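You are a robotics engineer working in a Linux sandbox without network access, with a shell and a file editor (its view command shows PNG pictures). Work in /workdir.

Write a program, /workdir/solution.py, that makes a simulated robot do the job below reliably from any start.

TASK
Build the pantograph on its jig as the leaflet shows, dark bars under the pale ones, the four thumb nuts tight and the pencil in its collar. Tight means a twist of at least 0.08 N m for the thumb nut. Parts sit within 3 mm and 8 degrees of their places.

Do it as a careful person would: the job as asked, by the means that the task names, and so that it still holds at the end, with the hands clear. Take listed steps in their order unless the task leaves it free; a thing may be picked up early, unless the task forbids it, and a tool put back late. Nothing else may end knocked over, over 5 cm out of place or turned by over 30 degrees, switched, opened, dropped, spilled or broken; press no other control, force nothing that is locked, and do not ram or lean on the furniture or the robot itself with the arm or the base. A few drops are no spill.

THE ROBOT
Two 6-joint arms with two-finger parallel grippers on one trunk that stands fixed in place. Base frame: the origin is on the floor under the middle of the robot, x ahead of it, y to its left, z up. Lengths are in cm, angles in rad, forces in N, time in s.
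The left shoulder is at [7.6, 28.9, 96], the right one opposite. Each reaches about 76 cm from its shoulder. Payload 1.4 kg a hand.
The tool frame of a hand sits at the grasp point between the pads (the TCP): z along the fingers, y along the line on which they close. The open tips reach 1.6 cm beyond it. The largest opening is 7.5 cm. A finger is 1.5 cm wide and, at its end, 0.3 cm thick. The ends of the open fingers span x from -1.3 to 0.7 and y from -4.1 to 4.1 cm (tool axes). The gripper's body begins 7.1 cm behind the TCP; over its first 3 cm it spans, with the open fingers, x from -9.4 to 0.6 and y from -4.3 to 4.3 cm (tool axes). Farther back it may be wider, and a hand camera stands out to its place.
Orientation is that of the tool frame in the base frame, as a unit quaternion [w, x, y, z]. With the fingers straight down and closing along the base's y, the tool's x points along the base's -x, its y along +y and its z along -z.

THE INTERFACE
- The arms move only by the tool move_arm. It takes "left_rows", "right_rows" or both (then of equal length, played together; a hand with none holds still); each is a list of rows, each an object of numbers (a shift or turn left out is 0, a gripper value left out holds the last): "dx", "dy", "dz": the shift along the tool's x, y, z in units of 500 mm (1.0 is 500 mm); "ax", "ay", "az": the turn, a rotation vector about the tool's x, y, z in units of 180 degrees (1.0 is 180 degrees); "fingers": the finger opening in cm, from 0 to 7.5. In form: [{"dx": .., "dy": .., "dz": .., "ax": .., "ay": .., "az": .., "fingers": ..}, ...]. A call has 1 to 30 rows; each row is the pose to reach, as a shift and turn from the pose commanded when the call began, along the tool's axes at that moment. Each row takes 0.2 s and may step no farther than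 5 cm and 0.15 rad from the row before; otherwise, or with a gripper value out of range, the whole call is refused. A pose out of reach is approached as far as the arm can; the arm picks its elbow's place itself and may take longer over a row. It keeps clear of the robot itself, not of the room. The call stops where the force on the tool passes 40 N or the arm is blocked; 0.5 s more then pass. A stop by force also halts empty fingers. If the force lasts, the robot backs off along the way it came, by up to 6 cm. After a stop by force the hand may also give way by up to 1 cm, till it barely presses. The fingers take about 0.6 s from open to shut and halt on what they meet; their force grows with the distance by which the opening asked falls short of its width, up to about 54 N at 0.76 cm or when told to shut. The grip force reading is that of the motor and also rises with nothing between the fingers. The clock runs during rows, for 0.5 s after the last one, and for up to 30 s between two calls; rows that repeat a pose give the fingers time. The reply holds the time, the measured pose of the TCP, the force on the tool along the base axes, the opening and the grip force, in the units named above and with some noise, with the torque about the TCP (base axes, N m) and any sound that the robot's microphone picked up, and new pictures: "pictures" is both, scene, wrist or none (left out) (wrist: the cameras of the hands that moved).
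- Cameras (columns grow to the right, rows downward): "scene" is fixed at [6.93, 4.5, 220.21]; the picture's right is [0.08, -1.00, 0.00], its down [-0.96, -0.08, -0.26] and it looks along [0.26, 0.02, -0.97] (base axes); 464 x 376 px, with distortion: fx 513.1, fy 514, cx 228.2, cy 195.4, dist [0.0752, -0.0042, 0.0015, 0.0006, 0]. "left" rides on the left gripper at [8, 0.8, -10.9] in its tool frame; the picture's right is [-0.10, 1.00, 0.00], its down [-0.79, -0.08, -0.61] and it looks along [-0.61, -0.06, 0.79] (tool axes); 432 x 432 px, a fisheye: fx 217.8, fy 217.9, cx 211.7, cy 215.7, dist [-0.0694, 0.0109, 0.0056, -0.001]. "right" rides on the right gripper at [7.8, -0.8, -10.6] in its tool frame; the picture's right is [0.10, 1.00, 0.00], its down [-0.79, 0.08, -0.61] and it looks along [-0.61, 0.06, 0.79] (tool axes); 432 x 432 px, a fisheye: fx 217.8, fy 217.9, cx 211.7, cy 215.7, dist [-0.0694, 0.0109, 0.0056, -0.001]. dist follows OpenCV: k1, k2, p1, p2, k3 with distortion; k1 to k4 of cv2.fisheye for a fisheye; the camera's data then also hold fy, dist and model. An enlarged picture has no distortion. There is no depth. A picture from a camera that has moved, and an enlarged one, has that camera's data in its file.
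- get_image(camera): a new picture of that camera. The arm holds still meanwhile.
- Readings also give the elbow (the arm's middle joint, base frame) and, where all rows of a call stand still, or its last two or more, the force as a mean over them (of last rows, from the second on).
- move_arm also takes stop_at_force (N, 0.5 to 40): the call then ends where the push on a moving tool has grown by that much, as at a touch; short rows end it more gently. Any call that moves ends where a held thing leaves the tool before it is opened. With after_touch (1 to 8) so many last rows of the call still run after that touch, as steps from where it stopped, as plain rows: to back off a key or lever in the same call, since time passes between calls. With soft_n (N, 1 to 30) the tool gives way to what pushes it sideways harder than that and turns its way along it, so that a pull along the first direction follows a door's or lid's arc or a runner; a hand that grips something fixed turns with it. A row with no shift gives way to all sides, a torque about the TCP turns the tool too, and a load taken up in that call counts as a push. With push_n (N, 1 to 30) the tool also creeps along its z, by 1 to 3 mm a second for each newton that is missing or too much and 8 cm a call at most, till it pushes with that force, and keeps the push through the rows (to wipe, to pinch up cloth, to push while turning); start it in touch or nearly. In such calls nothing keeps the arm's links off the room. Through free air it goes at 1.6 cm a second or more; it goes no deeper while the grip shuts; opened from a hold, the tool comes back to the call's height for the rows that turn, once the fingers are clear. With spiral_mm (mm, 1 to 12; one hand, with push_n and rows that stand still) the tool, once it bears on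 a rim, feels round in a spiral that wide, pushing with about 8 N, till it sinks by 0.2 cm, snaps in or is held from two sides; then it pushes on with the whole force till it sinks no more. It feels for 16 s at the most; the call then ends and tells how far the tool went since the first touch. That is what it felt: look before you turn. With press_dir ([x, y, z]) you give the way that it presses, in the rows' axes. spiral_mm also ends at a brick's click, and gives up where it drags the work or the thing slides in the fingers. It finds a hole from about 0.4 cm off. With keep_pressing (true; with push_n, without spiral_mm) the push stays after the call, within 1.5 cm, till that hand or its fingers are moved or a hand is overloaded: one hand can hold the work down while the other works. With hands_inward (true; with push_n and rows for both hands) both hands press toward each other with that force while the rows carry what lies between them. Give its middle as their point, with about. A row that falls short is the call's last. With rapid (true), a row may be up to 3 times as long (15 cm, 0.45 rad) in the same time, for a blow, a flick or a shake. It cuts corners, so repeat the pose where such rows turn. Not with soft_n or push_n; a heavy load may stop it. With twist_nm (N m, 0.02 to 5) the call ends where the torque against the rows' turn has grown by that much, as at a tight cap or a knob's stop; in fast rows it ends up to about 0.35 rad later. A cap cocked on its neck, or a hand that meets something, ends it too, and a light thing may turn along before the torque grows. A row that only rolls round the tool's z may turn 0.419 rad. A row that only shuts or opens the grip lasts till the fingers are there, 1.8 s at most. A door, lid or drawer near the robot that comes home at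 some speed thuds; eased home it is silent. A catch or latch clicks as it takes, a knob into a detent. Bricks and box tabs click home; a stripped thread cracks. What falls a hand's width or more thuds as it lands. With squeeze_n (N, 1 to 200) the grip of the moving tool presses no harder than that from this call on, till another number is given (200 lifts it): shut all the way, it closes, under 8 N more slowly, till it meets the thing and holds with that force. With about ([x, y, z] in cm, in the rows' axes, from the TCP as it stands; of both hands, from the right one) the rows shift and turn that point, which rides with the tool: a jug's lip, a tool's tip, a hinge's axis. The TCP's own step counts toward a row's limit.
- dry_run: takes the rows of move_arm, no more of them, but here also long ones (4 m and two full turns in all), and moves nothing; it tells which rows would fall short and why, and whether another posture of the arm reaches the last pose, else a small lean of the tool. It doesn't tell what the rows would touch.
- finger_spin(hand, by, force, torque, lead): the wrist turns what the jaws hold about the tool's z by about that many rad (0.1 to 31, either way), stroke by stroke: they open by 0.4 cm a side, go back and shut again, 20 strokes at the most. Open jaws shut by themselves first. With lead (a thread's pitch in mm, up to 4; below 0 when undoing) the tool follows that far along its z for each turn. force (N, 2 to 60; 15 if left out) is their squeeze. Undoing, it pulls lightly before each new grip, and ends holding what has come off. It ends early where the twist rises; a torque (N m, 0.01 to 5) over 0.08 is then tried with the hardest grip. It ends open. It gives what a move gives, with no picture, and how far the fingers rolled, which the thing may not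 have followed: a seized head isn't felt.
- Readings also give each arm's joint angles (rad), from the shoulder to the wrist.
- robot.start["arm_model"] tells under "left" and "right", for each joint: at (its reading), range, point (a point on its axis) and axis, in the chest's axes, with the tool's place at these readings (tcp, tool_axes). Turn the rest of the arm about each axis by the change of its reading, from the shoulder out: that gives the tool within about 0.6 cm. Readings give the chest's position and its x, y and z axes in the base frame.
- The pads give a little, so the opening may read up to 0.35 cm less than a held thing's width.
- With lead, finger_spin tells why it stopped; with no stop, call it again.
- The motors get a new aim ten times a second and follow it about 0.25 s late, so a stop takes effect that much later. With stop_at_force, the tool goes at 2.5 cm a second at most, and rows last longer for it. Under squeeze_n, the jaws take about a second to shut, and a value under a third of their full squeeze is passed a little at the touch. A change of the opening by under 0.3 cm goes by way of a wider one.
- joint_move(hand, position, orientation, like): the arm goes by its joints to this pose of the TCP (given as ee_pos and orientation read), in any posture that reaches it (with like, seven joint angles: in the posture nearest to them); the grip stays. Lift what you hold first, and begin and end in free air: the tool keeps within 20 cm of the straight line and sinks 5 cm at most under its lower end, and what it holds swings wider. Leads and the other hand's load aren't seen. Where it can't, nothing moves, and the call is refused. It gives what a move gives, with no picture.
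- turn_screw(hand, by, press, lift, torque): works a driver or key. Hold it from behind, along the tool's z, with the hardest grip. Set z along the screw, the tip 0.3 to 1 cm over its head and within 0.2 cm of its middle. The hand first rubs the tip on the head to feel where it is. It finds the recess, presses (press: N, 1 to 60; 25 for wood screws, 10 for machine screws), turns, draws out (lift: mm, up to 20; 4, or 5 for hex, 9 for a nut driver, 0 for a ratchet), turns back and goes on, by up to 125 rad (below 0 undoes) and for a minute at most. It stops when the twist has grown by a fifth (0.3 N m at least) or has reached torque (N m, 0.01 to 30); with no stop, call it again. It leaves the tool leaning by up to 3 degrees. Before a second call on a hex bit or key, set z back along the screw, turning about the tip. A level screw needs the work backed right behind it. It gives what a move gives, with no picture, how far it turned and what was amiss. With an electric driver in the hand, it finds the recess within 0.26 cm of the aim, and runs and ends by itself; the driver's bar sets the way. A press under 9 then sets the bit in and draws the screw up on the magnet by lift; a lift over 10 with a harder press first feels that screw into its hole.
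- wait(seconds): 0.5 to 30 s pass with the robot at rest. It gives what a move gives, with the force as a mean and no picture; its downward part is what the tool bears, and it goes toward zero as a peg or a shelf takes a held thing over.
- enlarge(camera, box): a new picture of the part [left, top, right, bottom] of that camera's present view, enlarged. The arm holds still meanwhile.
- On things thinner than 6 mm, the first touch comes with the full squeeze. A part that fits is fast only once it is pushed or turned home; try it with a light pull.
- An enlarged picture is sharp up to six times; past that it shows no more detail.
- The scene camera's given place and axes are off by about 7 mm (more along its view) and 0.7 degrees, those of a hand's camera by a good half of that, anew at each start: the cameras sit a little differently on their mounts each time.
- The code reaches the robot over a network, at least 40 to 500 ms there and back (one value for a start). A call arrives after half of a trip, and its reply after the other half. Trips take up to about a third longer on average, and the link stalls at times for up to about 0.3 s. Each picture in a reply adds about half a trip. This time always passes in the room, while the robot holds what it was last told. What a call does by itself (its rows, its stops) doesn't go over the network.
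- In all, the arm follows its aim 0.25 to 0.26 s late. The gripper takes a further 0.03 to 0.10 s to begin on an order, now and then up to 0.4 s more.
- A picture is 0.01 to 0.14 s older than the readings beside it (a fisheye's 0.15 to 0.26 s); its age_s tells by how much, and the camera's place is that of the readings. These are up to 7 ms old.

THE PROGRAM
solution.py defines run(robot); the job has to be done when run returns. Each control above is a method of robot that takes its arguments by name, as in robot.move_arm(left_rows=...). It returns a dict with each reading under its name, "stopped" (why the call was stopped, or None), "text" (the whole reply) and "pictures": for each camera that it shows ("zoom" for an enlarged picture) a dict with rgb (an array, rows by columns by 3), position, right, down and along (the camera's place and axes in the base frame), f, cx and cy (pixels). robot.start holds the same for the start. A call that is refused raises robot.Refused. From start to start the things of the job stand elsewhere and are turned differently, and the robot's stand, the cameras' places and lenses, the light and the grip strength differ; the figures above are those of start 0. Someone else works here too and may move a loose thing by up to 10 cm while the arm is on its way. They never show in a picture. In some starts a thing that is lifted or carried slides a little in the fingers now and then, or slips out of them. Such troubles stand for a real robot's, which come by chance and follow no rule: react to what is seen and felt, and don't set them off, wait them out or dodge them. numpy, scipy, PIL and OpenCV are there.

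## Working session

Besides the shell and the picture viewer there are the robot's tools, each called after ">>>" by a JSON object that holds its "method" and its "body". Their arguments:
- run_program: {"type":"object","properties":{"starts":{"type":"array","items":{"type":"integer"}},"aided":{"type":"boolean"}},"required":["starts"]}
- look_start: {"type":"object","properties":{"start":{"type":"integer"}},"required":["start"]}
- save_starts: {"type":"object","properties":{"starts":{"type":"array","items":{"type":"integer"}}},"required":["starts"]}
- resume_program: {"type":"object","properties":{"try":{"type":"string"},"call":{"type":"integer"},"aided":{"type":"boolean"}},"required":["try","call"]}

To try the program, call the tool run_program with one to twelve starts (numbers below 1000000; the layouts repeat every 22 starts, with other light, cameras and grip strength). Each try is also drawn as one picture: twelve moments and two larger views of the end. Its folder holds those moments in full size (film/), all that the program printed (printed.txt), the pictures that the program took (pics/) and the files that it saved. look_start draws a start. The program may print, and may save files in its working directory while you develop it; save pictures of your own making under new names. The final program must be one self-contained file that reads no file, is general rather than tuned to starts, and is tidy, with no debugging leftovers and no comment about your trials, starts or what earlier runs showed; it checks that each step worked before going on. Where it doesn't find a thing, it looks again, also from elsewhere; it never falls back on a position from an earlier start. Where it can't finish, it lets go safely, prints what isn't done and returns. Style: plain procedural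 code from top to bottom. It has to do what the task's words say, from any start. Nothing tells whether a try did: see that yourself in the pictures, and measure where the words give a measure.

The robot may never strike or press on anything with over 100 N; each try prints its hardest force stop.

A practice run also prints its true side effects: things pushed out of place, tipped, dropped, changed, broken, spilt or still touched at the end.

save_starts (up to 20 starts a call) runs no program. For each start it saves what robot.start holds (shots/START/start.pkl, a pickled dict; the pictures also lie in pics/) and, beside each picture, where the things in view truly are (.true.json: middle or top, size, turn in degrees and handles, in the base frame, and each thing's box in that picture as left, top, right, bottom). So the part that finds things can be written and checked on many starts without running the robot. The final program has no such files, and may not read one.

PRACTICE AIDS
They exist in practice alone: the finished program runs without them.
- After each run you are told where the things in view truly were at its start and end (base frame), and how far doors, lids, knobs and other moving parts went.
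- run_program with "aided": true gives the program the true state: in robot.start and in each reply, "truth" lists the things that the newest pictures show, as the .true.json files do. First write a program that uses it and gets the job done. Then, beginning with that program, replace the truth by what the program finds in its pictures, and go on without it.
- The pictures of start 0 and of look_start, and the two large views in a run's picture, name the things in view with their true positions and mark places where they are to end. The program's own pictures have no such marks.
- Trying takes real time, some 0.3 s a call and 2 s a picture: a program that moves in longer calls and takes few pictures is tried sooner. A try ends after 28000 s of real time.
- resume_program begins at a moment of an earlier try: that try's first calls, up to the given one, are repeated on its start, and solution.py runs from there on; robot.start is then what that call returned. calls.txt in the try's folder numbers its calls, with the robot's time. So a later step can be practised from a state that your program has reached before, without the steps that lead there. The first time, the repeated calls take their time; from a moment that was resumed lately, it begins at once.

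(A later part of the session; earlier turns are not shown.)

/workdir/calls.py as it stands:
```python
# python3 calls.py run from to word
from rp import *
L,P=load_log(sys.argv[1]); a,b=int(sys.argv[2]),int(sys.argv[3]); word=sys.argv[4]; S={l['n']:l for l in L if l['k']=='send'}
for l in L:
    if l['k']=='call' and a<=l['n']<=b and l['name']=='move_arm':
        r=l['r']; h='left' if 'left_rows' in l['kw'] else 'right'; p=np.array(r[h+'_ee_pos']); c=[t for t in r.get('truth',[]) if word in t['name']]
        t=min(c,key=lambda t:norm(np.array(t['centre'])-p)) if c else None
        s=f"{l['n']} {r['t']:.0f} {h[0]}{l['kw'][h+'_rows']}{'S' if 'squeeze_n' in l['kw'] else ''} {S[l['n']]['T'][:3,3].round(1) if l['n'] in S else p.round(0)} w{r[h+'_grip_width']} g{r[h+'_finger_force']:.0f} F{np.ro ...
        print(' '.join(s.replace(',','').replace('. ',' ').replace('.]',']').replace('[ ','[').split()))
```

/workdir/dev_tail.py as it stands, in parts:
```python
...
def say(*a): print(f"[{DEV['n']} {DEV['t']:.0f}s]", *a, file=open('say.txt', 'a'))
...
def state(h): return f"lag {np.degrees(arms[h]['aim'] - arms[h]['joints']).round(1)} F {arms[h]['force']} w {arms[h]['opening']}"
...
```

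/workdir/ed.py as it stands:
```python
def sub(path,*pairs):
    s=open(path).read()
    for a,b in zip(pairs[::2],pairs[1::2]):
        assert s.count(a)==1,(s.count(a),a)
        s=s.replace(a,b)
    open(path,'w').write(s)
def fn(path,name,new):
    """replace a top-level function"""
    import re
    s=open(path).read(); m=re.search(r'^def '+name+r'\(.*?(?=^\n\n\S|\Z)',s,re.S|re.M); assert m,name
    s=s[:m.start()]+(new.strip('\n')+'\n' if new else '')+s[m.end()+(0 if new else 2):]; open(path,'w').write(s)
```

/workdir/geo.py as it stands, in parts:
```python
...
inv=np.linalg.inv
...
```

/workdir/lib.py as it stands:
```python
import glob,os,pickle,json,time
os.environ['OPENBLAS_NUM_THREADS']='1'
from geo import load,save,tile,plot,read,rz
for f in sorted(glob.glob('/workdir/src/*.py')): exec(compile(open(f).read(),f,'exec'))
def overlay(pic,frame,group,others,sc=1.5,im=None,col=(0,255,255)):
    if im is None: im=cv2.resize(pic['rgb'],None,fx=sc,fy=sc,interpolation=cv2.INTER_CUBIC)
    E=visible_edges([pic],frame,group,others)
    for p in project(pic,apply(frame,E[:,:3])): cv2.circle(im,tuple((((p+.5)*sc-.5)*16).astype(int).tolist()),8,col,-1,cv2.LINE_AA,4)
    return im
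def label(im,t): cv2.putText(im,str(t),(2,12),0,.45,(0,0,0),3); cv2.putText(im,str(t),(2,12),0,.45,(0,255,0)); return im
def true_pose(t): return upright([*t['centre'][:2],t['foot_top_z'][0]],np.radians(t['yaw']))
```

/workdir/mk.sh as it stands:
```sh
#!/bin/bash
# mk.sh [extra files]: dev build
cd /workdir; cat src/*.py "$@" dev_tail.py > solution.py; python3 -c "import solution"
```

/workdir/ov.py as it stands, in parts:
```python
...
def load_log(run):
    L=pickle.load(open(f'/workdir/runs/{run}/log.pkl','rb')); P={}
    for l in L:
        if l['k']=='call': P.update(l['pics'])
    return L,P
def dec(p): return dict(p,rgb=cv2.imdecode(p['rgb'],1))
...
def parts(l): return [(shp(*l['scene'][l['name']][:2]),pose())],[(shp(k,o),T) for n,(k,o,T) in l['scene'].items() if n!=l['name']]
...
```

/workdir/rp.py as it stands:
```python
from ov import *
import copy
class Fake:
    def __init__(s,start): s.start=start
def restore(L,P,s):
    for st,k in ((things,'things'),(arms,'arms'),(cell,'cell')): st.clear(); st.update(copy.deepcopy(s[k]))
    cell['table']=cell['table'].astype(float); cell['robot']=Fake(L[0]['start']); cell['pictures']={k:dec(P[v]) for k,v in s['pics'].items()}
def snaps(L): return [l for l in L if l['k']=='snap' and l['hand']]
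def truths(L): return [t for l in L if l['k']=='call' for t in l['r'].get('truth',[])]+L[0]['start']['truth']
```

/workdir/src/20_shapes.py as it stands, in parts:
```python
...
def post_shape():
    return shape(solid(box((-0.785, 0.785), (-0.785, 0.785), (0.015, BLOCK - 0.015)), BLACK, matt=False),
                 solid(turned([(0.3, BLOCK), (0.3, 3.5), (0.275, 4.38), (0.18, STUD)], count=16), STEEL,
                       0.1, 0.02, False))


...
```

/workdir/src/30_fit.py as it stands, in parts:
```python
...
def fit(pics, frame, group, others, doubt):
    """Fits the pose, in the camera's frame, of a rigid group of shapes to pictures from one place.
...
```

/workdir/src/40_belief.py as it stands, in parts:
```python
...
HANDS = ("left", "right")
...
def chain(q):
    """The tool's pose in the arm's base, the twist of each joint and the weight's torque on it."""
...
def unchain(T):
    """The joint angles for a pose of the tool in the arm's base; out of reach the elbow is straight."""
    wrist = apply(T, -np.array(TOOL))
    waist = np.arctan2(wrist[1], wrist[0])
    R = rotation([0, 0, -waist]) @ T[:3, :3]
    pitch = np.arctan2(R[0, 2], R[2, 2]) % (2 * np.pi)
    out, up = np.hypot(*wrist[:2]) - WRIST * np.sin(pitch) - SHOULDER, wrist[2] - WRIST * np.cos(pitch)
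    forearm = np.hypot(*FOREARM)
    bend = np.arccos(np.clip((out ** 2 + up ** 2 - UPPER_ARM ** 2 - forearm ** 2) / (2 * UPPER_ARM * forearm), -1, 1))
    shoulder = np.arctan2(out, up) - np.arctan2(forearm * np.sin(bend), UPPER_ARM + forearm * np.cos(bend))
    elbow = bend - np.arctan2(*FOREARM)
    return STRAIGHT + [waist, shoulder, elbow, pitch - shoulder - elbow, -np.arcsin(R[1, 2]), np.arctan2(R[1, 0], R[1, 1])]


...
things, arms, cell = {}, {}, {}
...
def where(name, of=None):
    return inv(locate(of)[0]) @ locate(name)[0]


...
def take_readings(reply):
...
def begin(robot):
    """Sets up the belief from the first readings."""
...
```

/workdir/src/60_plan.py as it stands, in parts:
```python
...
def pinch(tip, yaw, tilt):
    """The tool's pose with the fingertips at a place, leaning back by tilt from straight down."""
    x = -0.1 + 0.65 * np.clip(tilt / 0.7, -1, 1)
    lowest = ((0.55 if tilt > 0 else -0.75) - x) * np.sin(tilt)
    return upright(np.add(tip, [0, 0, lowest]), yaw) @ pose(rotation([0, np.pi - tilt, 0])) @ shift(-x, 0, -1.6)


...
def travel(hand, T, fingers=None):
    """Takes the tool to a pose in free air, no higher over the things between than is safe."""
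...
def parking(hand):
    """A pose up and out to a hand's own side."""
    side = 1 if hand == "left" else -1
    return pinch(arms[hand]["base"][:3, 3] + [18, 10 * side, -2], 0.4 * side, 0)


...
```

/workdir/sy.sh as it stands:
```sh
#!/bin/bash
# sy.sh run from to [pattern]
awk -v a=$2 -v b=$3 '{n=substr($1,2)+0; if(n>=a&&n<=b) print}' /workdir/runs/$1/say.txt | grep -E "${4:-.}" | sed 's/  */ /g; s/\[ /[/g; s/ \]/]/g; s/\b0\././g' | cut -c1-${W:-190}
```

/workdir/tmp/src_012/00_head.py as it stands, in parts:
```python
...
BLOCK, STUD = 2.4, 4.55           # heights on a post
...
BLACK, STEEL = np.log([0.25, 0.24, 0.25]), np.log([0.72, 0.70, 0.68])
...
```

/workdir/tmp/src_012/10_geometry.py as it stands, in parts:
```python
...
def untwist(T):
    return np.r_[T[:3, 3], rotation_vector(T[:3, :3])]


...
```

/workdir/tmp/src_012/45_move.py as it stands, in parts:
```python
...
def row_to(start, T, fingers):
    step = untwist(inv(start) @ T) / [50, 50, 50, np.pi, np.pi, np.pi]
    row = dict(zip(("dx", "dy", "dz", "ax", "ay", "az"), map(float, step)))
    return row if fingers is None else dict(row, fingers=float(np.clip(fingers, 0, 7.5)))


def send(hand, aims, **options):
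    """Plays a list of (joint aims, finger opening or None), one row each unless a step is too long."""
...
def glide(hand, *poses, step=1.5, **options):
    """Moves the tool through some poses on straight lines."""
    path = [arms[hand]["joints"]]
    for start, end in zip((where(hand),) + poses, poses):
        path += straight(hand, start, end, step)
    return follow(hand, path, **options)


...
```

View /workdir/tmp/a.png

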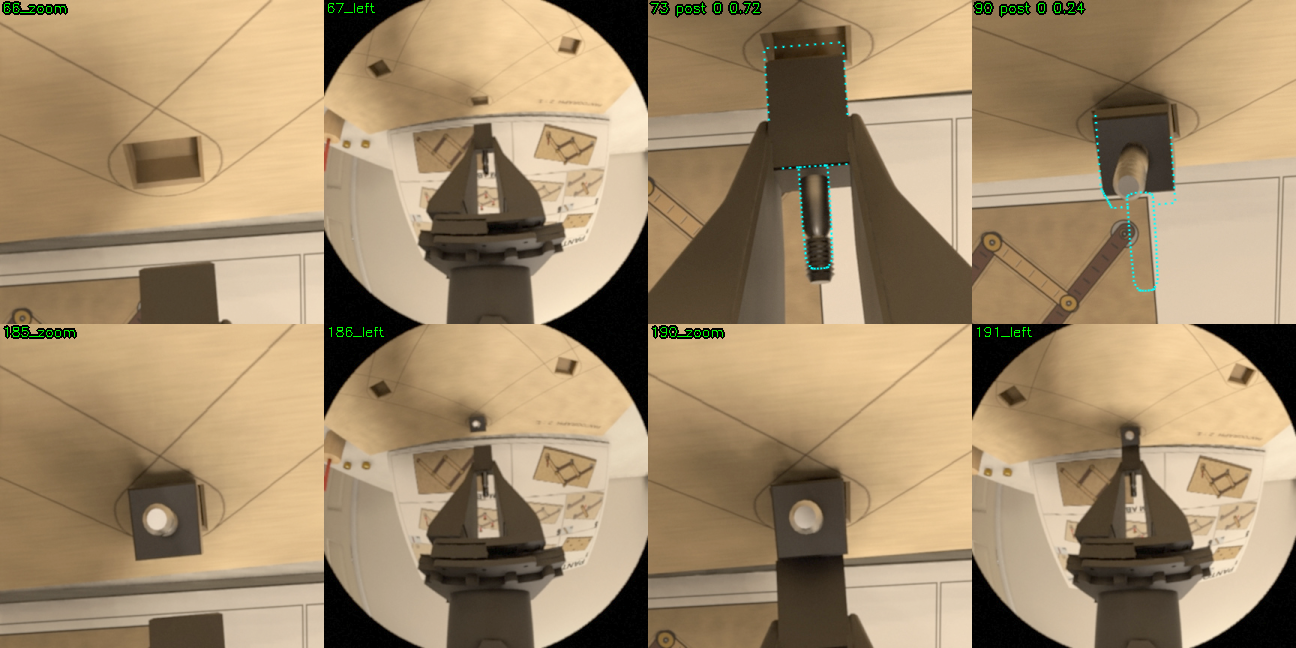

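```bash
cd /workdir && for s in 44 46 49 55 62 63; do echo == $s; n=$(grep -m1 "strokes" runs/013_start$s/say.txt | sed 's/\[\([0-9]*\) .*/\1/'); W=125 ./sy.sh 013_start$s 0 $n 'STRAY|UNSEEN'; W=200 ./sy.sh 013_start$s 0 $n 'sunk' | awk '{printf "%s %s %s%s; ", $1,$4,$5,$6}'; echo; done
```

```text
== 44
[201 308s] obs l post 1 UNSEEN met [.] d [. . .] [-. -. .] chi .0 at [54.84 -4.23 75.2]
[278 411s] obs l post 3 UNSEEN met [.] d [. . -.] [. -. -.] chi .0 at [47.04 3.63 75.2]
[279 411s] obs l post 0 UNSEEN met [.] d [-. -. .] [. -. .] chi .0 at [38.87 -4.02 75.2]
[301 444s] obs l long pale bar STRAY2 met [.65 .65 .79] d [.02 .09 -.02] [-.4 -.1 .2] chi .2 at [39.68 33.41 75.47]
[339 503s] obs r post 1 UNSEEN met [.] d [-. -. -.] [. . .] chi .0 at [54.93 -4.29 75.2]
[340 503s] obs r post 2 UNSEEN met [.] d [-. -. .] [-. -. .] chi .0 at [46.72 -11.94 75.19]
[82 0 [.03.04]; [116 0 [.03.06]; [147 0 [.01-.04]; [176 0 [.07.]; [207 1.0 [.07.79]; [210 0 [.05.14]; [253 1.0 [.18.63]; [256 0 [.08.01]; [287 1.0 [.09.66]; [290 0 [.03.09]; [349 1.0 [.08.62]; [352 0 [.1.01]; [381 0 [.08.12]; 
== 46
[165 326s] obs r post 1 UNSEEN met [.35 .35 .3] d [-.03 -.01 -.06] [-.3 -.4 -.3] chi 1.2 at [55.37 -31.81 76.6]
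[194 380s] obs r post 0 STRAY1 met [.69 .86 .86] d [-.18 .02 -.12] [1. -7.3 -1.4] chi 3.6 at [68.9 -42.49 76.69]
[263 499s] obs r post 3 UNSEEN met [.] d [. . .] [. . -.] chi .0 at [55.41 -16.28 75.2]
[264 499s] obs r post 2 UNSEEN met [.] d [. . .] [. -. .] chi .0 at [63.32 -24.2 75.2]
[304 565s] obs r post 1 UNSEEN met [.] d [-. . .] [-. . .] chi .0 at [55.16 -31.87 75.19]
[346 634s] obs r post 3 UNSEEN met [.] d [-. -. .] [-. . -.] chi .0 at [55.42 -16.25 75.2]
[409 750s] obs r post 2 UNSEEN met [.] d [-. -. .] [-. . -.] chi .0 at [63.32 -24.17 75.19]
[410 750s] obs r post 1 UNSEEN met [.] d [. . .] [-. . .] chi .0 at [55.16 -31.85 75.19]
[101 0 [.06.07]; [139 0 [.02.04]; [177 0 [.02.03]; [238 0 [.01-.02]; [276 1.0 [.06.59]; [279 0 [.1.02]; [319 1.0 [.06.57]; [322 0 [.15-.]; [355 1.0 [.11.64]; [358 0 [.04.02]; [420 1.0 [.07.5]; [423 0 [.06-.]; [452 0 [.06.1]; 
== 49
[284 472s] obs l post 3 UNSEEN met [.21] d [.01 . .03] [. -. -.1] chi .3 at [46.46 33.59 75.2]
[324 525s] obs l post 1 UNSEEN met [.22] d [.06 . .05] [.1 .2 .1] chi 1.1 at [46.1 18.01 75.18]
[363 578s] obs l post 3 UNSEEN met [.] d [. . .] [. . -.] chi .0 at [46.49 33.63 75.2]
[364 578s] obs l post 2 UNSEEN met [.] d [. -. -.] [-. -. -.] chi .0 at [38.3 26.05 75.2]
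[403 638s] obs l post 0 UNSEEN met [.] d [. -. .] [-. -. -.] chi .0 at [54.29 25.62 75.19]
[404 638s] obs l post 1 UNSEEN met [.] d [-. . .] [-. . .] chi .0 at [46.09 18.05 75.18]
[115 0 [.53.89]; [141 0 [.12.09]; [173 0 [.05.05]; [205 0 [..04]; [262 0 [.04.01]; [297 1.0 [.11.04]; [300 0 [.03.04]; [336 1.0 [.07.62]; [339 0 [.1.]; [376 1.0 [.07.57]; [379 0 [.08.07]; [414 1.0 [.13.42]; [417 0 [.08.16]; [461 0 [.12.12]; 
== 55
[117 179s] obs r post 0 UNSEEN met [.34 .36 .35] d [-.02 -.02 -.03] [-.1 -.3 -.1] chi 1.5 at [52. -7.44 76.68]
[174 262s] obs l post 3 UNSEEN met [.01 . .01] d [. .08 .09] [.3 . .] chi .8 at [51.61 7.89 79.66]
[263 405s] obs l post 1 UNSEEN met [.35 .37 .35] d [-.01 -.03 .] [-.1 .2 -.1] chi 1.1 at [52.33 7.75 76.57]
[453 666s] obs r post 3 UNSEEN met [.] d [-. . .] [-. . -.] chi .0 at [60.21 -.25 75.19]
[477 702s] obs l long pale bar STRAY2 met [.67 .67 .8] d [-.02 -.02 .07] [.3 -. .] chi .4 at [49.61 39.83 75.5]
[493 719s] obs l post 2 UNSEEN met [.] d [. -. .] [. . .] chi .0 at [44.13 .24 75.2]
[494 719s] obs l post 1 UNSEEN met [.] d [. . .] [-. -. -.] chi .0 at [52.31 7.78 75.2]
[93 0 [.06.05]; [132 0 [.02-.01]; [268 0 [.05.05]; [334 0 [.12.06]; [365 1.0 [.12.68]; [368 0 [.04.1]; [401 1.0 [.13.39]; [404 0 [.15-.01]; [465 1.0 [.05.08]; [468 0 [.08.04]; [503 1.0 [.08.89]; [506 0 [.07.06]; [539 0 [.06.11]; 
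== 62
[146 241s] obs r post 2 UNSEEN met [.27 .3 .27] d [.04 . .02] [.1 -.1 -.1] chi 1.1 at [51.69 -11.01 76.5]
[257 393s] obs l post 2 UNSEEN met [.] d [-. . .] [-. -. -.] chi .0 at [51.77 -10.9 75.19]
[297 446s] obs l post 0 UNSEEN met [.] d [-. . .] [-. . -.] chi .0 at [43.74 -3.14 75.2]
[348 520s] obs l long pale bar STRAY2 met [.67 .68 .84] d [-.06 -.02 -.12] [.7 -.2 .1] chi .9 at [32.99 15.93 73.92]
[369 555s] obs r post 1 UNSEEN met [.] d [-. -. .] [. -. -.] chi .0 at [59.84 -3.16 75.19]
[370 555s] obs r post 2 UNSEEN met [.] d [-. -. .] [-. . .] chi .0 at [51.79 -10.95 75.19]
[91 0 [.03.03]; [123 0 [.08.04]; [152 0 [.01.07]; [183 0 [.02.06]; [232 1.0 [.04.81]; [235 0 [.08.14]; [268 1.0 [.17.98]; [271 0 [.13.08]; [318 1.0 [.1.39]; [321 0 [.12.05]; [378 1.0 [.24.45]; [381 0 [.1.06]; [413 0 [.07.08]; 
== 63
[95 221s] obs r post 0 UNSEEN met [.33 .35 .3] d [-.06 -.02 -.1] [-.1 -.6 -.2] chi 1.4 at [37.54 -3.54 76.71]
[152 305s] obs r post 3 UNSEEN met [.33 .35 .33] d [-. .01 -.02] [.2 .4 -.1] chi 1.2 at [46.02 3.15 76.46]
[310 547s] obs r post 2 UNSEEN met [.] d [. . .] [. -. -.] chi .0 at [44.62 -12.62 75.19]
[311 547s] obs r post 1 UNSEEN met [.] d [-. -. .] [. . .] chi .0 at [53.41 -5.65 75.19]
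[331 586s] obs r short pale bar STRAY1 met [.3 .69 .69] d [-.06 . .06] [. 7.4 .] chi 2.5 at [49.13 -9.04 78.98]
[401 741s] obs l post 0 UNSEEN met [.] d [. . -.] [-. . .] chi .0 at [37.37 -4.03 75.21]
[402 741s] obs l post 3 UNSEEN met [.] d [. . .] [. . .] chi .0 at [46.16 2.94 75.2]
[100 0 [.02.03]; [128 0 [.04-.05]; [160 0 [.05-.01]; [189 0 [.05.05]; [225 1.0 [.041.05]; [228 0 [.05.05]; [259 1.0 [.14.81]; [262 0 [.06-.01]; [327 1.0 [.251.36]; [331 0 [.171.45]; [340 1.0 [.15.62]; [343 0 [.09.01]; [413 1.0 [.1.22]; [416 0 [.08-.03]; [455 0 [.05.05]; 
```

```bash
cd /workdir && python3 calls.py 013_start46 188 197 post; W=130 ./sy.sh 013_start62 300 760 'confirm|TROUBLE|strokes' | sed 's/; the comm.*//' | head -24; python3 calls.py 013_start49 102 116 post; W=170 ./sy.sh 013_start49 100 116 'home|lowered|obs'; W=170 ./sy.sh 013_start63 308 331 'home|lowered|obs|stage|sunk'
```

```text
189 372 r5 [68.2 -42.8 76.5] w3.08 g0 F[1 -2 -1] tz0.03 ([70.2 -41.2 76.3] 113.0 0)
190 374 r5 [68.1 -42.6 76.5] w3.08 g0 F[-1 2 1] tz-0.03 ([70.2 -41.2 76.3] 113.0 0)
191 376 r5 [68.4 -42.8 76.8] w3.08 g0 F[-2 1 1] tz0.0 ([70.2 -41.2 76.3] 113.0 0)
192 377 r2S [68.4 -42.8 76.8] w1.47 g53 F[-1 0 0] tz-0.02 ([70.2 -41.1 76.3] 113.0 0)
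193 380 r8 [68.3 -42.7 79.5] w1.47 g53 F[3 -1 -1] tz0.03 ([70.0 -41.2 79.0] 113.0 0)
195 385 r15 [61 -12 84] w1.47 g53 F[3 2 -0] tz0.03 ([61.3 -11.2 82.2] 126.0 1)
196 389 r16 [35.5 0.4 79.4] w1.47 g53 F[0 1 -2] tz0.0 ([36.6 1.7 79.1] 137.0 5)
[325 485s] confirm short pale bar [.1 .02] ([47.2, .8], [78.2, 78.8], -136.0, 0)
[385 574s] confirm long pale bar [.05 .02] ([51.2, -10.7], [78.2, 80.2], -136.0, 0)
[417 620s] confirm nut 0 [.02 .02] ([59.2, -3.0], [79.4, 80.8], -168.0, 0)
[417 620s] strokes right [38. 70.507 -17.493]
[577 961s] TROUBLE stopped in row 11 (right hand): the held thing left the tool
[583 970s] confirm short pale bar [.08 .03] ([47.2, .9], [78.2, 78.8], -136.0, 0)
[584 970s] confirm nut 0 [.04 -.6] ([59.2, -3.0], [78.8, 80.2], -168.0, 0)
[584 970s] strokes right [38. 70.485 -17.515]
[595 989s] TROUBLE stopped in row 3 (right hand): the torque grew by the amount asked
[601 998s] confirm short pale bar [.08 .03] ([47.2, .9], [78.2, 78.8], -136.0, 0)
[602 998s] confirm nut 0 [.05 -.58] ([59.2, -3.0], [78.8, 80.2], -168.0, 0)
[602 998s] strokes right [38. 70.496 -17.504]
[613 1019s] TROUBLE stopped in row 7 (right hand): the held thing left the tool
[619 1027s] confirm short pale bar [.07 .03] ([47.2, .9], [78.2, 78.8], -136.0, 0)
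[620 1027s] confirm nut 0 [.06 -.57] ([59.1, -3.0], [78.8, 80.2], -169.0, 0)
[620 1027s] strokes right [38. 70.498 -17.502]
[634 1055s] TROUBLE nut 0 isn't between the fingers
[641 1065s] confirm short pale bar [.07 .03] ([47.2, .9], [78.2, 78.8], -136.0, 0)
[642 1065s] confirm nut 0 [.06 -.59] ([59.2, -3.0], [78.8, 80.2], -169.0, 0)
[642 1065s] strokes right [38. 70.52 -17.48]
[660 1102s] TROUBLE stopped in row 11 (right hand): the held thing left the tool
[666 1111s] confirm short pale bar [.05 .32] ([47.3, .9], [78.2, 79.0], -136.0, 1)
[667 1111s] confirm nut 0 [.06 -.14] ([59.6, -2.7], [78.8, 80.5], -168.0, 7)
[667 1111s] strokes right [38. 70.607 -17.393]
102 196 l5 [54.5 25.6 79.1] w1.48 g53 F[2 -0 -0] tz-0.01 ([54.5 27.0 78.4] -89.0 0)
103 198 l5 [54.5 25.6 79.2] w1.48 g53 F[-3 0 -1] tz0.01 ([54.5 27.0 78.6] -90.0 0)
104 200 l5 [54.7 25.6 79.4] w1.48 g53 F[-4 0 -1] tz0.0 ([54.6 27.0 78.8] -90.0 0)
106 202 l5 [54.7 25.6 79.6] w1.48 g53 F[-0 0 0] tz-0.01 ([54.7 27.0 78.9] -89.0 0)
107 204 l5 [54.6 25.6 79.3] w1.48 g53 F[-2 0 -0] tz-0.04 ([54.6 27.0 78.5] -89.0 0)
108 206 l5 [54.3 25.6 79.5] w1.48 g52 F[-5 1 -0] tz0.0 ([54.4 27.0 78.7] -89.0 1)
109 207 l5 [54.5 25.6 79.5] w1.48 g53 F[-3 0 -0] tz-0.02 ([54.5 27.0 78.8] -89.0 0)
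110 209 l5 [54.5 25.6 79.2] w1.48 g53 F[-0 -0 -0] tz-0.02 ([54.6 27.0 78.4] -89.0 1)
112 212 l7 [54.5 25.6 79 ] w1.48 g53 F[-6 1 0] tz0.0 ([54.6 27.0 78.3] -89.0 1)
113 214 l9 [54.7 25.5 79 ] w1.48 g52 F[4 -0 5] tz0.03 ([54.7 27.0 78.3] -89.0 1)
114 219 l19 [54.7 25.6 79 ] w1.48 g53 F[2 -0 6] tz0.03 ([54.7 27.1 78.3] -90.0 1)
116 221 l7 [55.1 25.6 80 ] w1.48 g53 F[2 0 -1] tz0.03 ([55.0 27.0 79.2] -90.0 1)
[104 200s] home left 5 nudges 3.4 from [-.17 -.02 -.26] to [-.42 .03 -.52] [.1 .5 -.1]
[105 200s] obs l jig met [.87 .87 .87] d [.03 .04 -.12] [. -. .1] chi 2.0 at [45.78 25.81 74.]
[110 209s] home left 5 nudges 1.9 from [-.38 .02 -.59] to [-.23 .03 -.29] [.3 -.4 -.1]
[111 209s] obs l jig met [.87 .87 .87] d [-.04 -.04 .04] [-. .1 -.] chi 1.3 at [45.78 25.81 74.]
[112 212s] lowered (0, 0) [.262 -.02 .153 -.006 .008 .003] lag [.1 1.1 -.6 -.3 .4 .3] F [-6.1 1.2 .4] w 1.48
[115 219s] obs l jig met [.88 .88 .88] d [.02 -.04 .02] [-.1 -. -.1] chi .9 at [45.78 25.81 74.]
[308 547s] obs r jig met [.53 .53 .53] d [. -.07 -.02] [-. -. .1] chi 1.0 at [45.93 -4.91 74.]
[309 547s] obs r short pale bar met [.77 .78 .78] d [-.01 .01 .02] [-.1 -.1 .] chi .5 at [48.81 -9.91 83.14]
[310 547s] obs r post 2 UNSEEN met [.] d [. . .] [. -. -.] chi .0 at [44.62 -12.62 75.19]
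[311 547s] obs r post 1 UNSEEN met [.] d [-. -. .] [. . .] chi .0 at [53.41 -5.65 75.19]
[314 553s] obs r jig met [.49 .49 .49] d [.01 .06 .01] [.1 .1 .1] chi 1.5 at [45.94 -4.91 74.]
[315 553s] obs r short pale bar met [.78 .78 .78] d [-.01 .01 .01] [. .1 .1] chi 1.0 at [49.07 -9.33 80.17]
[320 564s] home right 5 nudges 3.2 from [-.05 .19 -.43] to [.13 .1 .08] [-.3 -.5 .1]
[321 564s] obs r jig met [.51 .51 .51] d [-.09 -.01 -.] [. .2 .] chi 2.1 at [45.94 -4.92 74.]
[323 568s] home right 2 nudges .6 from [.13 .05 .06] to [-.07 -.08 -.32] [-.8 .2 -.2]
[324 568s] obs r jig met [.51 .51 .51] d [-.03 .03 .02] [.1 .1 .1] chi 1.5 at [45.95 -4.92 74.]
[324 568s] home right 0 nudges .7 from [-.09 -.09 -.33] to [-.09 -.09 -.33] [-.8 .3 -.2]
[325 571s] lowered (0, 0) [.303 .247 .202 .015 -.008 .003] lag [.1 .7 .5 -.3 .2 .2] F [-4. -2.6 -.3] w 1.88
[326 574s] stage 1.0 [.18 1.47] lag [. 1.1 1.1 -1.2 -.1 -.] F [2. .9 5.1] w 1.88
[327 578s] sunk 1.0 [.25 1.36] lag [-. 2. 1. -1. -.3 -.2] F [.9 .9 4.8] w 1.88 ([50.0, -8.6], [79.5, 80.4], -141.0, 1)
[328 581s] stage 0 [.09 .78] lag [-.2 1.7 .7 -1.3 -.7 -.4] F [-.2 .9 4.5] w 1.88
[330 586s] obs r jig met [.51 .51 .51] d [. .04 -.11] [.2 . -.] chi 1.5 at [45.96 -4.92 74.]
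[331 586s] obs r short pale bar STRAY1 met [.3 .69 .69] d [-.06 . .06] [. 7.4 .] chi 2.5 at [49.13 -9.04 78.98]
[331 586s] sunk 0 [.17 1.45] lag [-.2 2.5 .8 -1.2 -.3 -.1] F [-.5 . 4.3] w 1.88 ([49.9, -8.6], [78.2, 80.4], -141.0, 7)
```

```bash
cd /workdir && cat > t26.py <<'E'
from rp import *
np.set_printoptions(suppress=True,linewidth=200)
rows=[]
for run in sorted(glob.glob('runs/'+sys.argv[1]+'*')):
    L,P=load_log(run[5:]); stop=min([l['n'] for l in L if l['k']=='call' and (l['r']['stopped'] or 'out of reach' in l['r']['text'])]+[1e9])
    for l in L:
        if l['k']=='send' and l['nudge'] and l['n']<stop:
            a1,a2=l['aims'][-2][0],l['aims'][-1][0]; mv=abs(a1-a2)>1e-9; fr=(a1-a2)/.6; want=np.where(mv,a1-fr-l['q0'],0); rows.append(np.degrees([want,l['q']-l['q0'],fr]))
            if run.endswith('49') and 99<l['n']<111: print(l['n'],np.degrees(l['q']).round(),*rows[-1].round(1))
R=np.array(rows); print(len(R))
for j in range(6):
    w,g=R[:,0,j],R[:,1,j]; s=f'{j}: still rms {g[w==0].std():.2f}'
    for lo,hi in((-9,-1),(-1,-.5),(-.5,-1e-6),(1e-6,.5),(.5,1),(1,9)):
        m=(w>lo)&(w<hi); e=(g-w)[m]*np.sign(lo); s+=f' | {m.sum()} {e.mean():+.2f}±{e.std():.2f}' if m.any() else ' | -'
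    print(s.replace('0.','.'))
E
python3 t26.py 013; python3 ov.py 013_start46 3 1 188:post 194:post 198:post
```

```text
100 [-5. 62. 54. 58. 84. -6.] [ 0.  -0.4  0.   0.4  0.  -0.6] [ 0.  -0.1  0.   0.5 -0.  -0.6] [ 0.  -0.4  0.   0.9  0.  -0.8]
101 [-5. 62. 54. 58. 84. -6.] [ 0.  -0.3  0.  -0.4  0.  -0.2] [ 0.  -0.  -0.  -0.3  0.  -0. ] [ 0.  -0.6  0.  -0.4  0.  -0.8]
102 [-5. 62. 54. 58. 84. -7.] [ 0.  -0.3  0.   0.   0.  -0.5] [-0.  -0.   0.  -0.2  0.  -0.5] [ 0.  -0.8  0.   0.   0.  -0.9]
103 [-5. 62. 53. 58. 84. -6.] [ 0.  -0.3  0.   0.4  0.   0.4] [-0.   0.1 -0.5  0.5 -0.   0.4] [ 0.  -1.   0.   0.8  0.   0.7]
104 [-5. 62. 53. 58. 84. -6.] [0.  0.  0.  0.3 0.  0. ] [ 0.   0.  -0.5  0.3 -0.  -0. ] [0.  0.  0.  0.7 0.  0. ]
106 [-5. 62. 52. 59. 84. -7.] [ 0.   0.   0.   0.3  0.  -0.4] [ 0.  -0.  -0.3  0.1  0.  -0.6] [ 0.   0.   0.   0.7  0.  -0.9]
107 [-5. 62. 52. 59. 84. -7.] [0.  0.5 0.  0.4 0.  0. ] [ 0.   0.5 -0.   0.1  0.  -0. ] [0.  1.7 0.  0.9 0.  0. ]
108 [-5. 62. 52. 60. 84. -7.] [ 0.   0.   0.   0.3  0.  -0.2] [-0.   0.1 -0.5  0.9 -0.  -0.1] [ 0.   0.   0.   1.   0.  -0.8]
109 [-5. 62. 52. 59. 84. -7.] [ 0.   0.   0.  -0.5  0.   0.2] [ 0.   0.  -0.3 -0.1 -0.   0.1] [ 0.   0.   0.  -0.5  0.   0.7]
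110 [-5. 63. 51. 59. 84. -6.] [ 0.   0.2  0.  -0.2  0.4  0.6] [-0.   0.6 -0.3 -0.2  0.4  0.5] [ 0.   1.7  0.  -0.7  0.9  0.8]
445
0: still rms .04 | 2 -.19±.01 | 5 -.17±.12 | 3 -.07±.11 | 6 -.17±.09 | 3 -.20±.13 | -
1: still rms .08 | 1 -.01±.00 | 16 -.41±.25 | 47 -.19±.21 | 43 -.01±.26 | 5 -.27±.25 | 1 -.07±.00
2: still rms .21 | 2 +.68±.12 | 23 +.10±.48 | 13 +.27±.47 | 27 -.01±.38 | 49 +.05±.43 | 13 +.20±.59
3: still rms .53 | 13 -.04±.32 | 68 +.00±.27 | 112 +.04±.30 | 71 +.02±.26 | 28 -.13±.66 | 86 -2.31±.59
4: still rms .07 | 6 -.12±.15 | 22 -.06±.19 | 72 -.01±.14 | 109 -.13±.17 | 43 -.33±.27 | 5 -.35±.30
5: still rms .04 | 14 +.16±.21 | 33 +.02±.20 | 68 -.01±.18 | 60 -.04±.13 | 32 -.06±.19 | 13 -.08±.24
```

View /workdir/tmp/a.png

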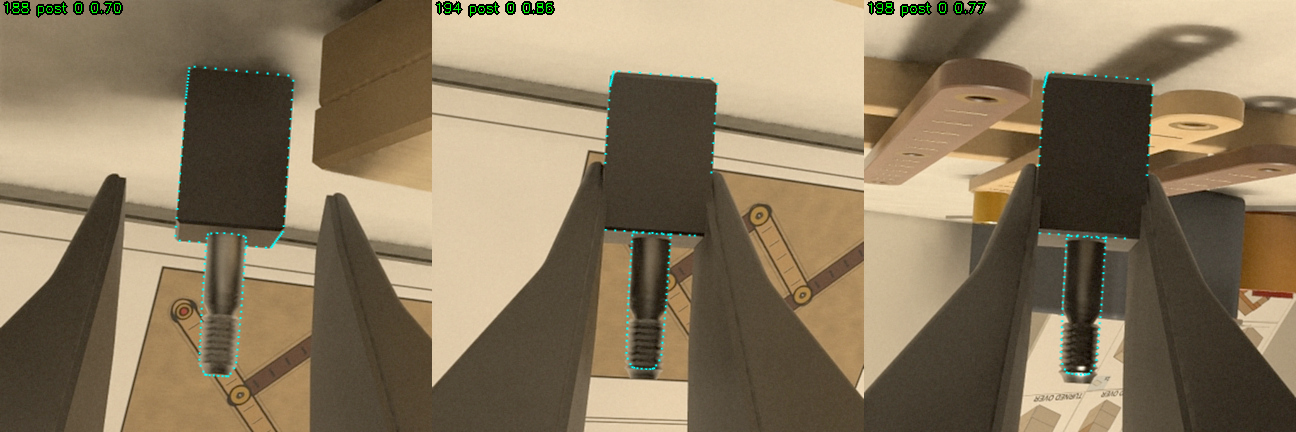

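```bash
cd /workdir && cat > e4.py <<'E'


def run(robot):
    begin(robot)
    for hand in HANDS:
        glide(hand, parking(hand), step=4)
    h = 'right'
    for y, z, yaw, tilt in ((-2, 76, 1.2, 0), (-2, 76, 0.5, 0), (-2, 76, 2.2, 0), (-2, 82, 0.5, 0), (-2, 79, 0.5, 0), (-2, 86, 2.2, 0), (-2, 76, 1.2, 0.5), (-22, 76, 0.3, 0), (-22, 76, 1.5, 0), (-45, 76, -0.3, 0), (-55, 76, -0.3, 0)):
        start = chain(arms[h]['aim'])[0]
        Ts = [pinch((x, y, z), yaw, tilt) for x in np.r_[34, np.arange(30, 15.9, -0.5)]]
        r = robot.dry_run(right_rows=[row_to(start, inv(arms[h]['base']) @ T, None) for T in Ts])
        say(y, z, yaw, tilt, r['text'][:330].replace('\n', ' | '))
    travel(h, pinch((45, -20, 88), 0.3, 0.3))
    for k in range(3):
        r = send(h, [(arms[h]['aim'] + [0.02, 0.03, -0.02, 0.02, 0.03, 0.04], None)])
        say('before', np.degrees(arms[h]['joints']).round(2), state(h))
        r = robot.joint_move(hand=h, position=r[h + '_ee_pos'], orientation=r[h + '_orientation'], like=r[h + '_joint angles'])
        arms[h]['aim'] = arms[h]['joints']; take_readings(r)
        say('after', np.degrees(arms[h]['joints']).round(2), state(h), r['stopped'], r['text'][-300:].replace('\n', ' | '))
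        for s in (1, -1):
            send(h, [(arms[h]['aim'] + s * 0.02 * j, None) for j in range(1, 6)]); say('  swing', state(h))
E
./mk.sh e4.py; cat > t27.py <<'E'
from rp import *
import lib
from multiprocessing import Pool
def f(run):
    L,P=load_log(run[5:]); R=[]
    for l in L:
        if l['k']=='obs' and l['scene'][l['name']][0]=='post' and 'T' in l and l['met']>.25 and l['n']<(75 if '59' in run else 270):
            g,o=parts(l); pics=[dec(P[i]) for i in l['pics']]; F,a,m=fit(pics,l['frame'],g,o,l['doubt']); v=untwist(inv(l['frame'])@F); u=untwist(inv(l['frame'])@l['found'])
            R.append((int(run[-2:]),l['n'],l['met'],m,np.degrees(norm(u[3:5])),np.degrees(norm(v[3:5])),np.sqrt(u@inv(l['doubt'])@u),np.sqrt(v@inv(l['doubt'])@v)))
    return R
np.set_printoptions(suppress=True,linewidth=200,precision=2)
R=np.array(sum(Pool(2).map(f,sorted(glob.glob('runs/013_*'))),[])); print(len(R)); print(np.percentile(R[:,2:],[2,10,50,90],axis=0)); print(R[(R[:,4:6].max(1)>2.5)|(R[:,3]<.42)])
E
python3 - <<'E'
from ed import *
sub('src/20_shapes.py','(0.015, BLOCK - 0.015)), BLACK, matt=False)','(0.015, BLOCK - 0.015)), BLACK + 0.3)')
E
python3 t27.py
```

```text
268
[[0.35 0.31 0.04 0.07 0.28 0.44]
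 [0.46 0.42 0.09 0.11 0.6  0.73]
 [0.7  0.64 0.25 0.38 1.23 1.5 ]
 [0.81 0.75 0.58 0.87 2.29 2.34]]
[[ 44.   108.     0.35   0.31   0.3    0.35   1.2    1.28]
 [ 44.   140.     0.41   0.38   0.69   0.62   2.07   1.62]
 [ 46.   115.     0.47   0.41   0.13   0.26   1.45   1.48]
 [ 46.   124.     0.37   0.32   0.49   0.46   1.26   1.23]
 [ 46.   160.     0.46   0.39   0.3    0.07   0.78   0.51]
 [ 46.   165.     0.35   0.3    0.48   0.43   1.23   1.16]
 [ 46.   194.     0.86   0.72   7.39   0.64   3.64   1.33]
 [ 46.   222.     0.42   0.42   0.27   0.92   0.56   1.18]
 [ 46.   227.     0.39   0.39   0.72   0.58   1.96   1.34]
 [ 49.    38.     0.65   0.27   0.2    0.12   3.19   1.54]
 [ 49.   167.     0.4    0.34   0.53   0.17   1.04   1.94]
 [ 49.   257.     0.42   0.39   0.32   0.26   1.04   1.33]
 [ 51.   103.     0.33   0.33   0.51   0.42   0.99   0.93]
 [ 51.   154.     0.64   0.5   18.6   18.46   2.88   3.2 ]
 [ 55.    71.     0.47   0.4    0.33   0.38   0.67   0.72]
 [ 55.    76.     0.36   0.31   0.29   0.31   1.21   1.17]
 [ 55.   117.     0.34   0.31   0.33   0.78   1.47   1.68]
 [ 55.   192.     0.58   0.57   9.35   8.84   1.01   1.31]
 [ 55.   258.     0.47   0.4    0.1    0.14   0.27   0.43]
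 [ 55.   263.     0.35   0.3    0.21   0.14   1.12   1.14]
 [ 59.    73.     0.72   0.76  16.91  17.78   1.54   1.62]
 [ 62.   141.     0.4    0.34   0.08   1.01   0.41   1.14]
 [ 62.   146.     0.27   0.27   0.11   0.58   1.1    1.79]
 [ 62.   177.     0.35   0.4    0.79   0.39   1.15   1.14]
 [ 62.   210.     0.38   0.36   0.25   0.38   0.98   1.22]
 [ 62.   211.     0.48   0.35   0.1    0.1    0.21   0.21]
 [ 63.    90.     0.44   0.36   0.3    0.87   0.65   1.04]
 [ 63.    95.     0.33   0.27   0.58   0.21   1.38   1.05]
 [ 63.   123.     0.38   0.4    0.32   0.86   1.06   1.66]
 [ 63.   147.     0.42   0.37   0.33   0.36   0.52   0.66]
 [ 63.   152.     0.33   0.29   0.46   0.51   1.16   1.22]
 [ 63.   184.     0.49   0.42   0.58   0.6    1.21   1.16]]
```

>>> {"method": "run_program", "body": {"starts": [0], "aided": true}}

```text
start 0: the program ran to its end; ended at 32 s after 26 calls; force stops 0; side effects: none; picture: runs/014_start0/film.png
truly, at the start (base frame, cm): pantograph jig middle [45.7, -3.0, 76.5], turned -90.0 degrees; pivot post middle [61.1, -36.0, 76.3], turned 0.0 degrees; pivot post middle [27.4, -21.7, 76.3], turned -33.0 degrees; pivot post middle [61.8, -16.8, 76.3], turned 169.0 degrees; pivot post middle [42.0, -26.7, 76.3], turned -129.0 degrees; long dark bar middle [39.1, 29.3, 75.7], turned 10.0 degrees; short dark bar middle [37.5, 39.2, 75.7], turned 10.0 degrees; short pale bar middle [40.0, 24.4, 75.7], turned 10.0 degrees; long pale bar middle [38.3, 34.3, 76.4], turned 10.0 degrees; red pencil stub middle [59.7, -26.3, 78.7], turned 117.0 degrees; thumb nut middle [30.1, -8.2, 74.7], turned 99.0 degrees; thumb nut middle [33.5, -25.4, 74.7], turned -172.0 degrees; thumb nut middle [48.8, -29.0, 74.7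], turned -79.0 degrees; thumb nut middle [30.0, -2.9, 74.7], turned -134.0 degrees; bar rest middle [38.7, 31.8, 74.7], turned -80.0 degrees
truly, at the end (base frame, cm): pantograph jig middle [45.7, -3.0, 76.5], turned -90.0 degrees; pivot post middle [61.1, -36.0, 76.3], turned 0.0 degrees; pivot post middle [27.4, -21.7, 76.3], turned -33.0 degrees; pivot post middle [61.8, -16.8, 76.3], turned 169.0 degrees; pivot post middle [42.0, -26.7, 76.3], turned -129.0 degrees; long dark bar middle [39.1, 29.3, 75.7], turned 10.0 degrees; short dark bar middle [37.5, 39.2, 75.7], turned 10.0 degrees; short pale bar middle [40.0, 24.4, 75.7], turned 10.0 degrees; long pale bar middle [38.3, 34.3, 76.4], turned 10.0 degrees; red pencil stub middle [59.7, -26.3, 78.7], turned 117.0 degrees; thumb nut middle [30.1, -8.2, 74.7], turned 99.0 degrees; thumb nut middle [33.5, -25.4, 74.7], turned -172.0 degrees; thumb nut middle [48.8, -29.0, 74.7], turned -79.0 degrees; thumb nut middle [30.0, -2.9, 74.7], turned -134.0 degrees; pencil block middle [59.7, -26.4, 76.0], turned 117.0 degrees; bar rest middle [38.7, 31.8, 74.7], turned -80.0 degrees
```

```bash
cd /workdir && W=330 ./sy.sh 014_start0 0 100
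```

```text
[3 6s] -2 76 1.2 0 right hand would fall short: row 18, 19, 20, 21, 22, 23, 24, 25, 26, 27, 28, 29, 30 (row 18: the arm would meet the robot's body; short by .6 cm and .0 rad; no clear posture reaches the last pose from here)
[4 6s] -2 76 .5 0 right hand would fall short: row 23, 24, 25, 26, 27, 28, 29, 30 (row 23: the arm would meet the robot's body; short by .6 cm and .0 rad; no clear posture reaches the last pose from here)
[5 6s] -2 76 2.2 0 right hand would fall short: row 9, 10, 11, 12, 13, 14, 15, 16, 17, 18, 19, 20, 21, 22, 23, 24, 25, 26, 27, 28, 29, 30 (row 9: the arm would meet the robot's body; short by .4 cm and .0 rad; no clear posture reaches the last pose from here)
[6 6s] -2 82 .5 0 right hand would fall short: row 24, 25, 26, 27, 28, 29, 30 (row 24: the arm would meet the robot's body; short by .4 cm and .0 rad; no clear posture reaches the last pose from here)
[7 6s] -2 79 .5 0 right hand would fall short: row 23, 24, 25, 26, 27, 28, 29, 30 (row 23: the arm would meet the robot's body; short by .5 cm and .0 rad; no clear posture reaches the last pose from here)
[8 6s] -2 86 2.2 0 every row is in reach
[9 6s] -2 76 1.2 .5 right hand would fall short: row 16, 17, 18, 19, 20, 21, 22, 23, 24, 25, 26, 27, 28, 29, 30 (row 16: the arm would meet the robot's body; short by .7 cm and .0 rad; no clear posture reaches the last pose from here)
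[10 6s] -22 76 .3 0 right hand would fall short: row 25, 26, 27, 28, 29, 30 (row 25: the arm would meet the robot's body; short by .5 cm and .0 rad; no clear posture reaches the last pose from here)
[11 6s] -22 76 1.5 0 right hand would fall short: row 17, 18, 19, 20, 21, 22, 23, 24, 25, 26, 27, 28, 29, 30 (row 17: the arm would meet the robot's body; short by .3 cm and .0 rad; no clear posture reaches the last pose from here)
[12 6s] -45 76 -.3 0 right hand would fall short: row 30 (row 30: the arm would meet the robot's body; short by .7 cm and .0 rad; no clear posture reaches the last pose from here; it does with the tool turned by [-.122, .227, .0] rad about the base axes)
[13 6s] -55 76 -.3 0 every row is in reach
[15 16s] before [15. 24.51 94.94 44.57 89.77 -1.21] lag [.6 1.5 -1.4 .8 .8 1.2] F [-4. -.6 -.5] w 7.5
[16 17s] after [15.01 24.58 94.72 44.58 89.86 -.98] lag [-. -.1 .2 -. -.1 -.2] F [.6 -.5 .] w 7.5 None -.5, .0] | right_ft_torque: [-.02, .04, .02] | right_grip_width: 7.5 | right_finger_force: .1 | right_joint angles: [.262, .429, .0, 1.653, .778, 1.569, -.017] | right_elbow: [18.51, -26.59, 119.99] | chest position: [.02, -.0,
[17 18s] swing lag [.7 1.2 .4 1.4 1.1 1.5] F [-.8 -.1 .5] w 7.5
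[18 20s] swing lag [-.3 -1.3 -1.4 -.6 -.9 -.9] F [-.1 -.3 -1.] w 7.5
[19 21s] before [15.83 25.82 95.3 45.09 90.99 .11] lag [.3 .4 -1.5 .6 .5 1.] F [-2.6 -.8 -.6] w 7.5
[20 22s] after [15.8 25.76 95.22 45.11 90.96 .17] lag [. .1 .1 -. . -.1] F [-.2 .2 .4] w 7.5 None .2, .2, .4] | right_ft_torque: [.01, .01, .01] | right_grip_width: 7.5 | right_finger_force: .0 | right_joint angles: [.276, .45, .0, 1.662, .787, 1.588, .003] | right_elbow: [19.01, -26.29, 119.79] | chest position: [.02, -.0, 95.9
[21 24s] swing lag [.2 1.1 .7 .9 .9 .9] F [-.3 -1.3 1.2] w 7.5
[22 26s] swing lag [-.4 -1.5 -.6 -1.4 -1. -1.3] F [.6 .1 -.6] w 7.5
[23 27s] before [16.59 27.32 95.24 46.5 92.05 1.3] lag [.4 .2 -1.1 -.3 .7 1.1] F [-1.8 -1.1 -.7] w 7.5
[24 28s] after [16.51 27.34 95.23 46.54 92.07 1.31] lag [.1 -. . -. -. -.] F [. -.7 .2] w 7.5 None .0, -.7, .2] | right_ft_torque: [.0, -.02, .02] | right_grip_width: 7.5 | right_finger_force: .1 | right_joint angles: [.288, .478, .0, 1.662, .812, 1.607, .023] | right_elbow: [19.5, -26.01, 119.41] | chest position: [.02, -.0, 95
[25 30s] swing lag [.3 .9 .7 1.1 1. 1.2] F [. .3 1.3] w 7.5
[26 32s] swing lag [-.4 -1.8 -.6 -1.2 -.9 -1.2] F [.2 .4 -1.8] w 7.5
[26 32s] wall 34.99370312690735 cpu .764590395
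```

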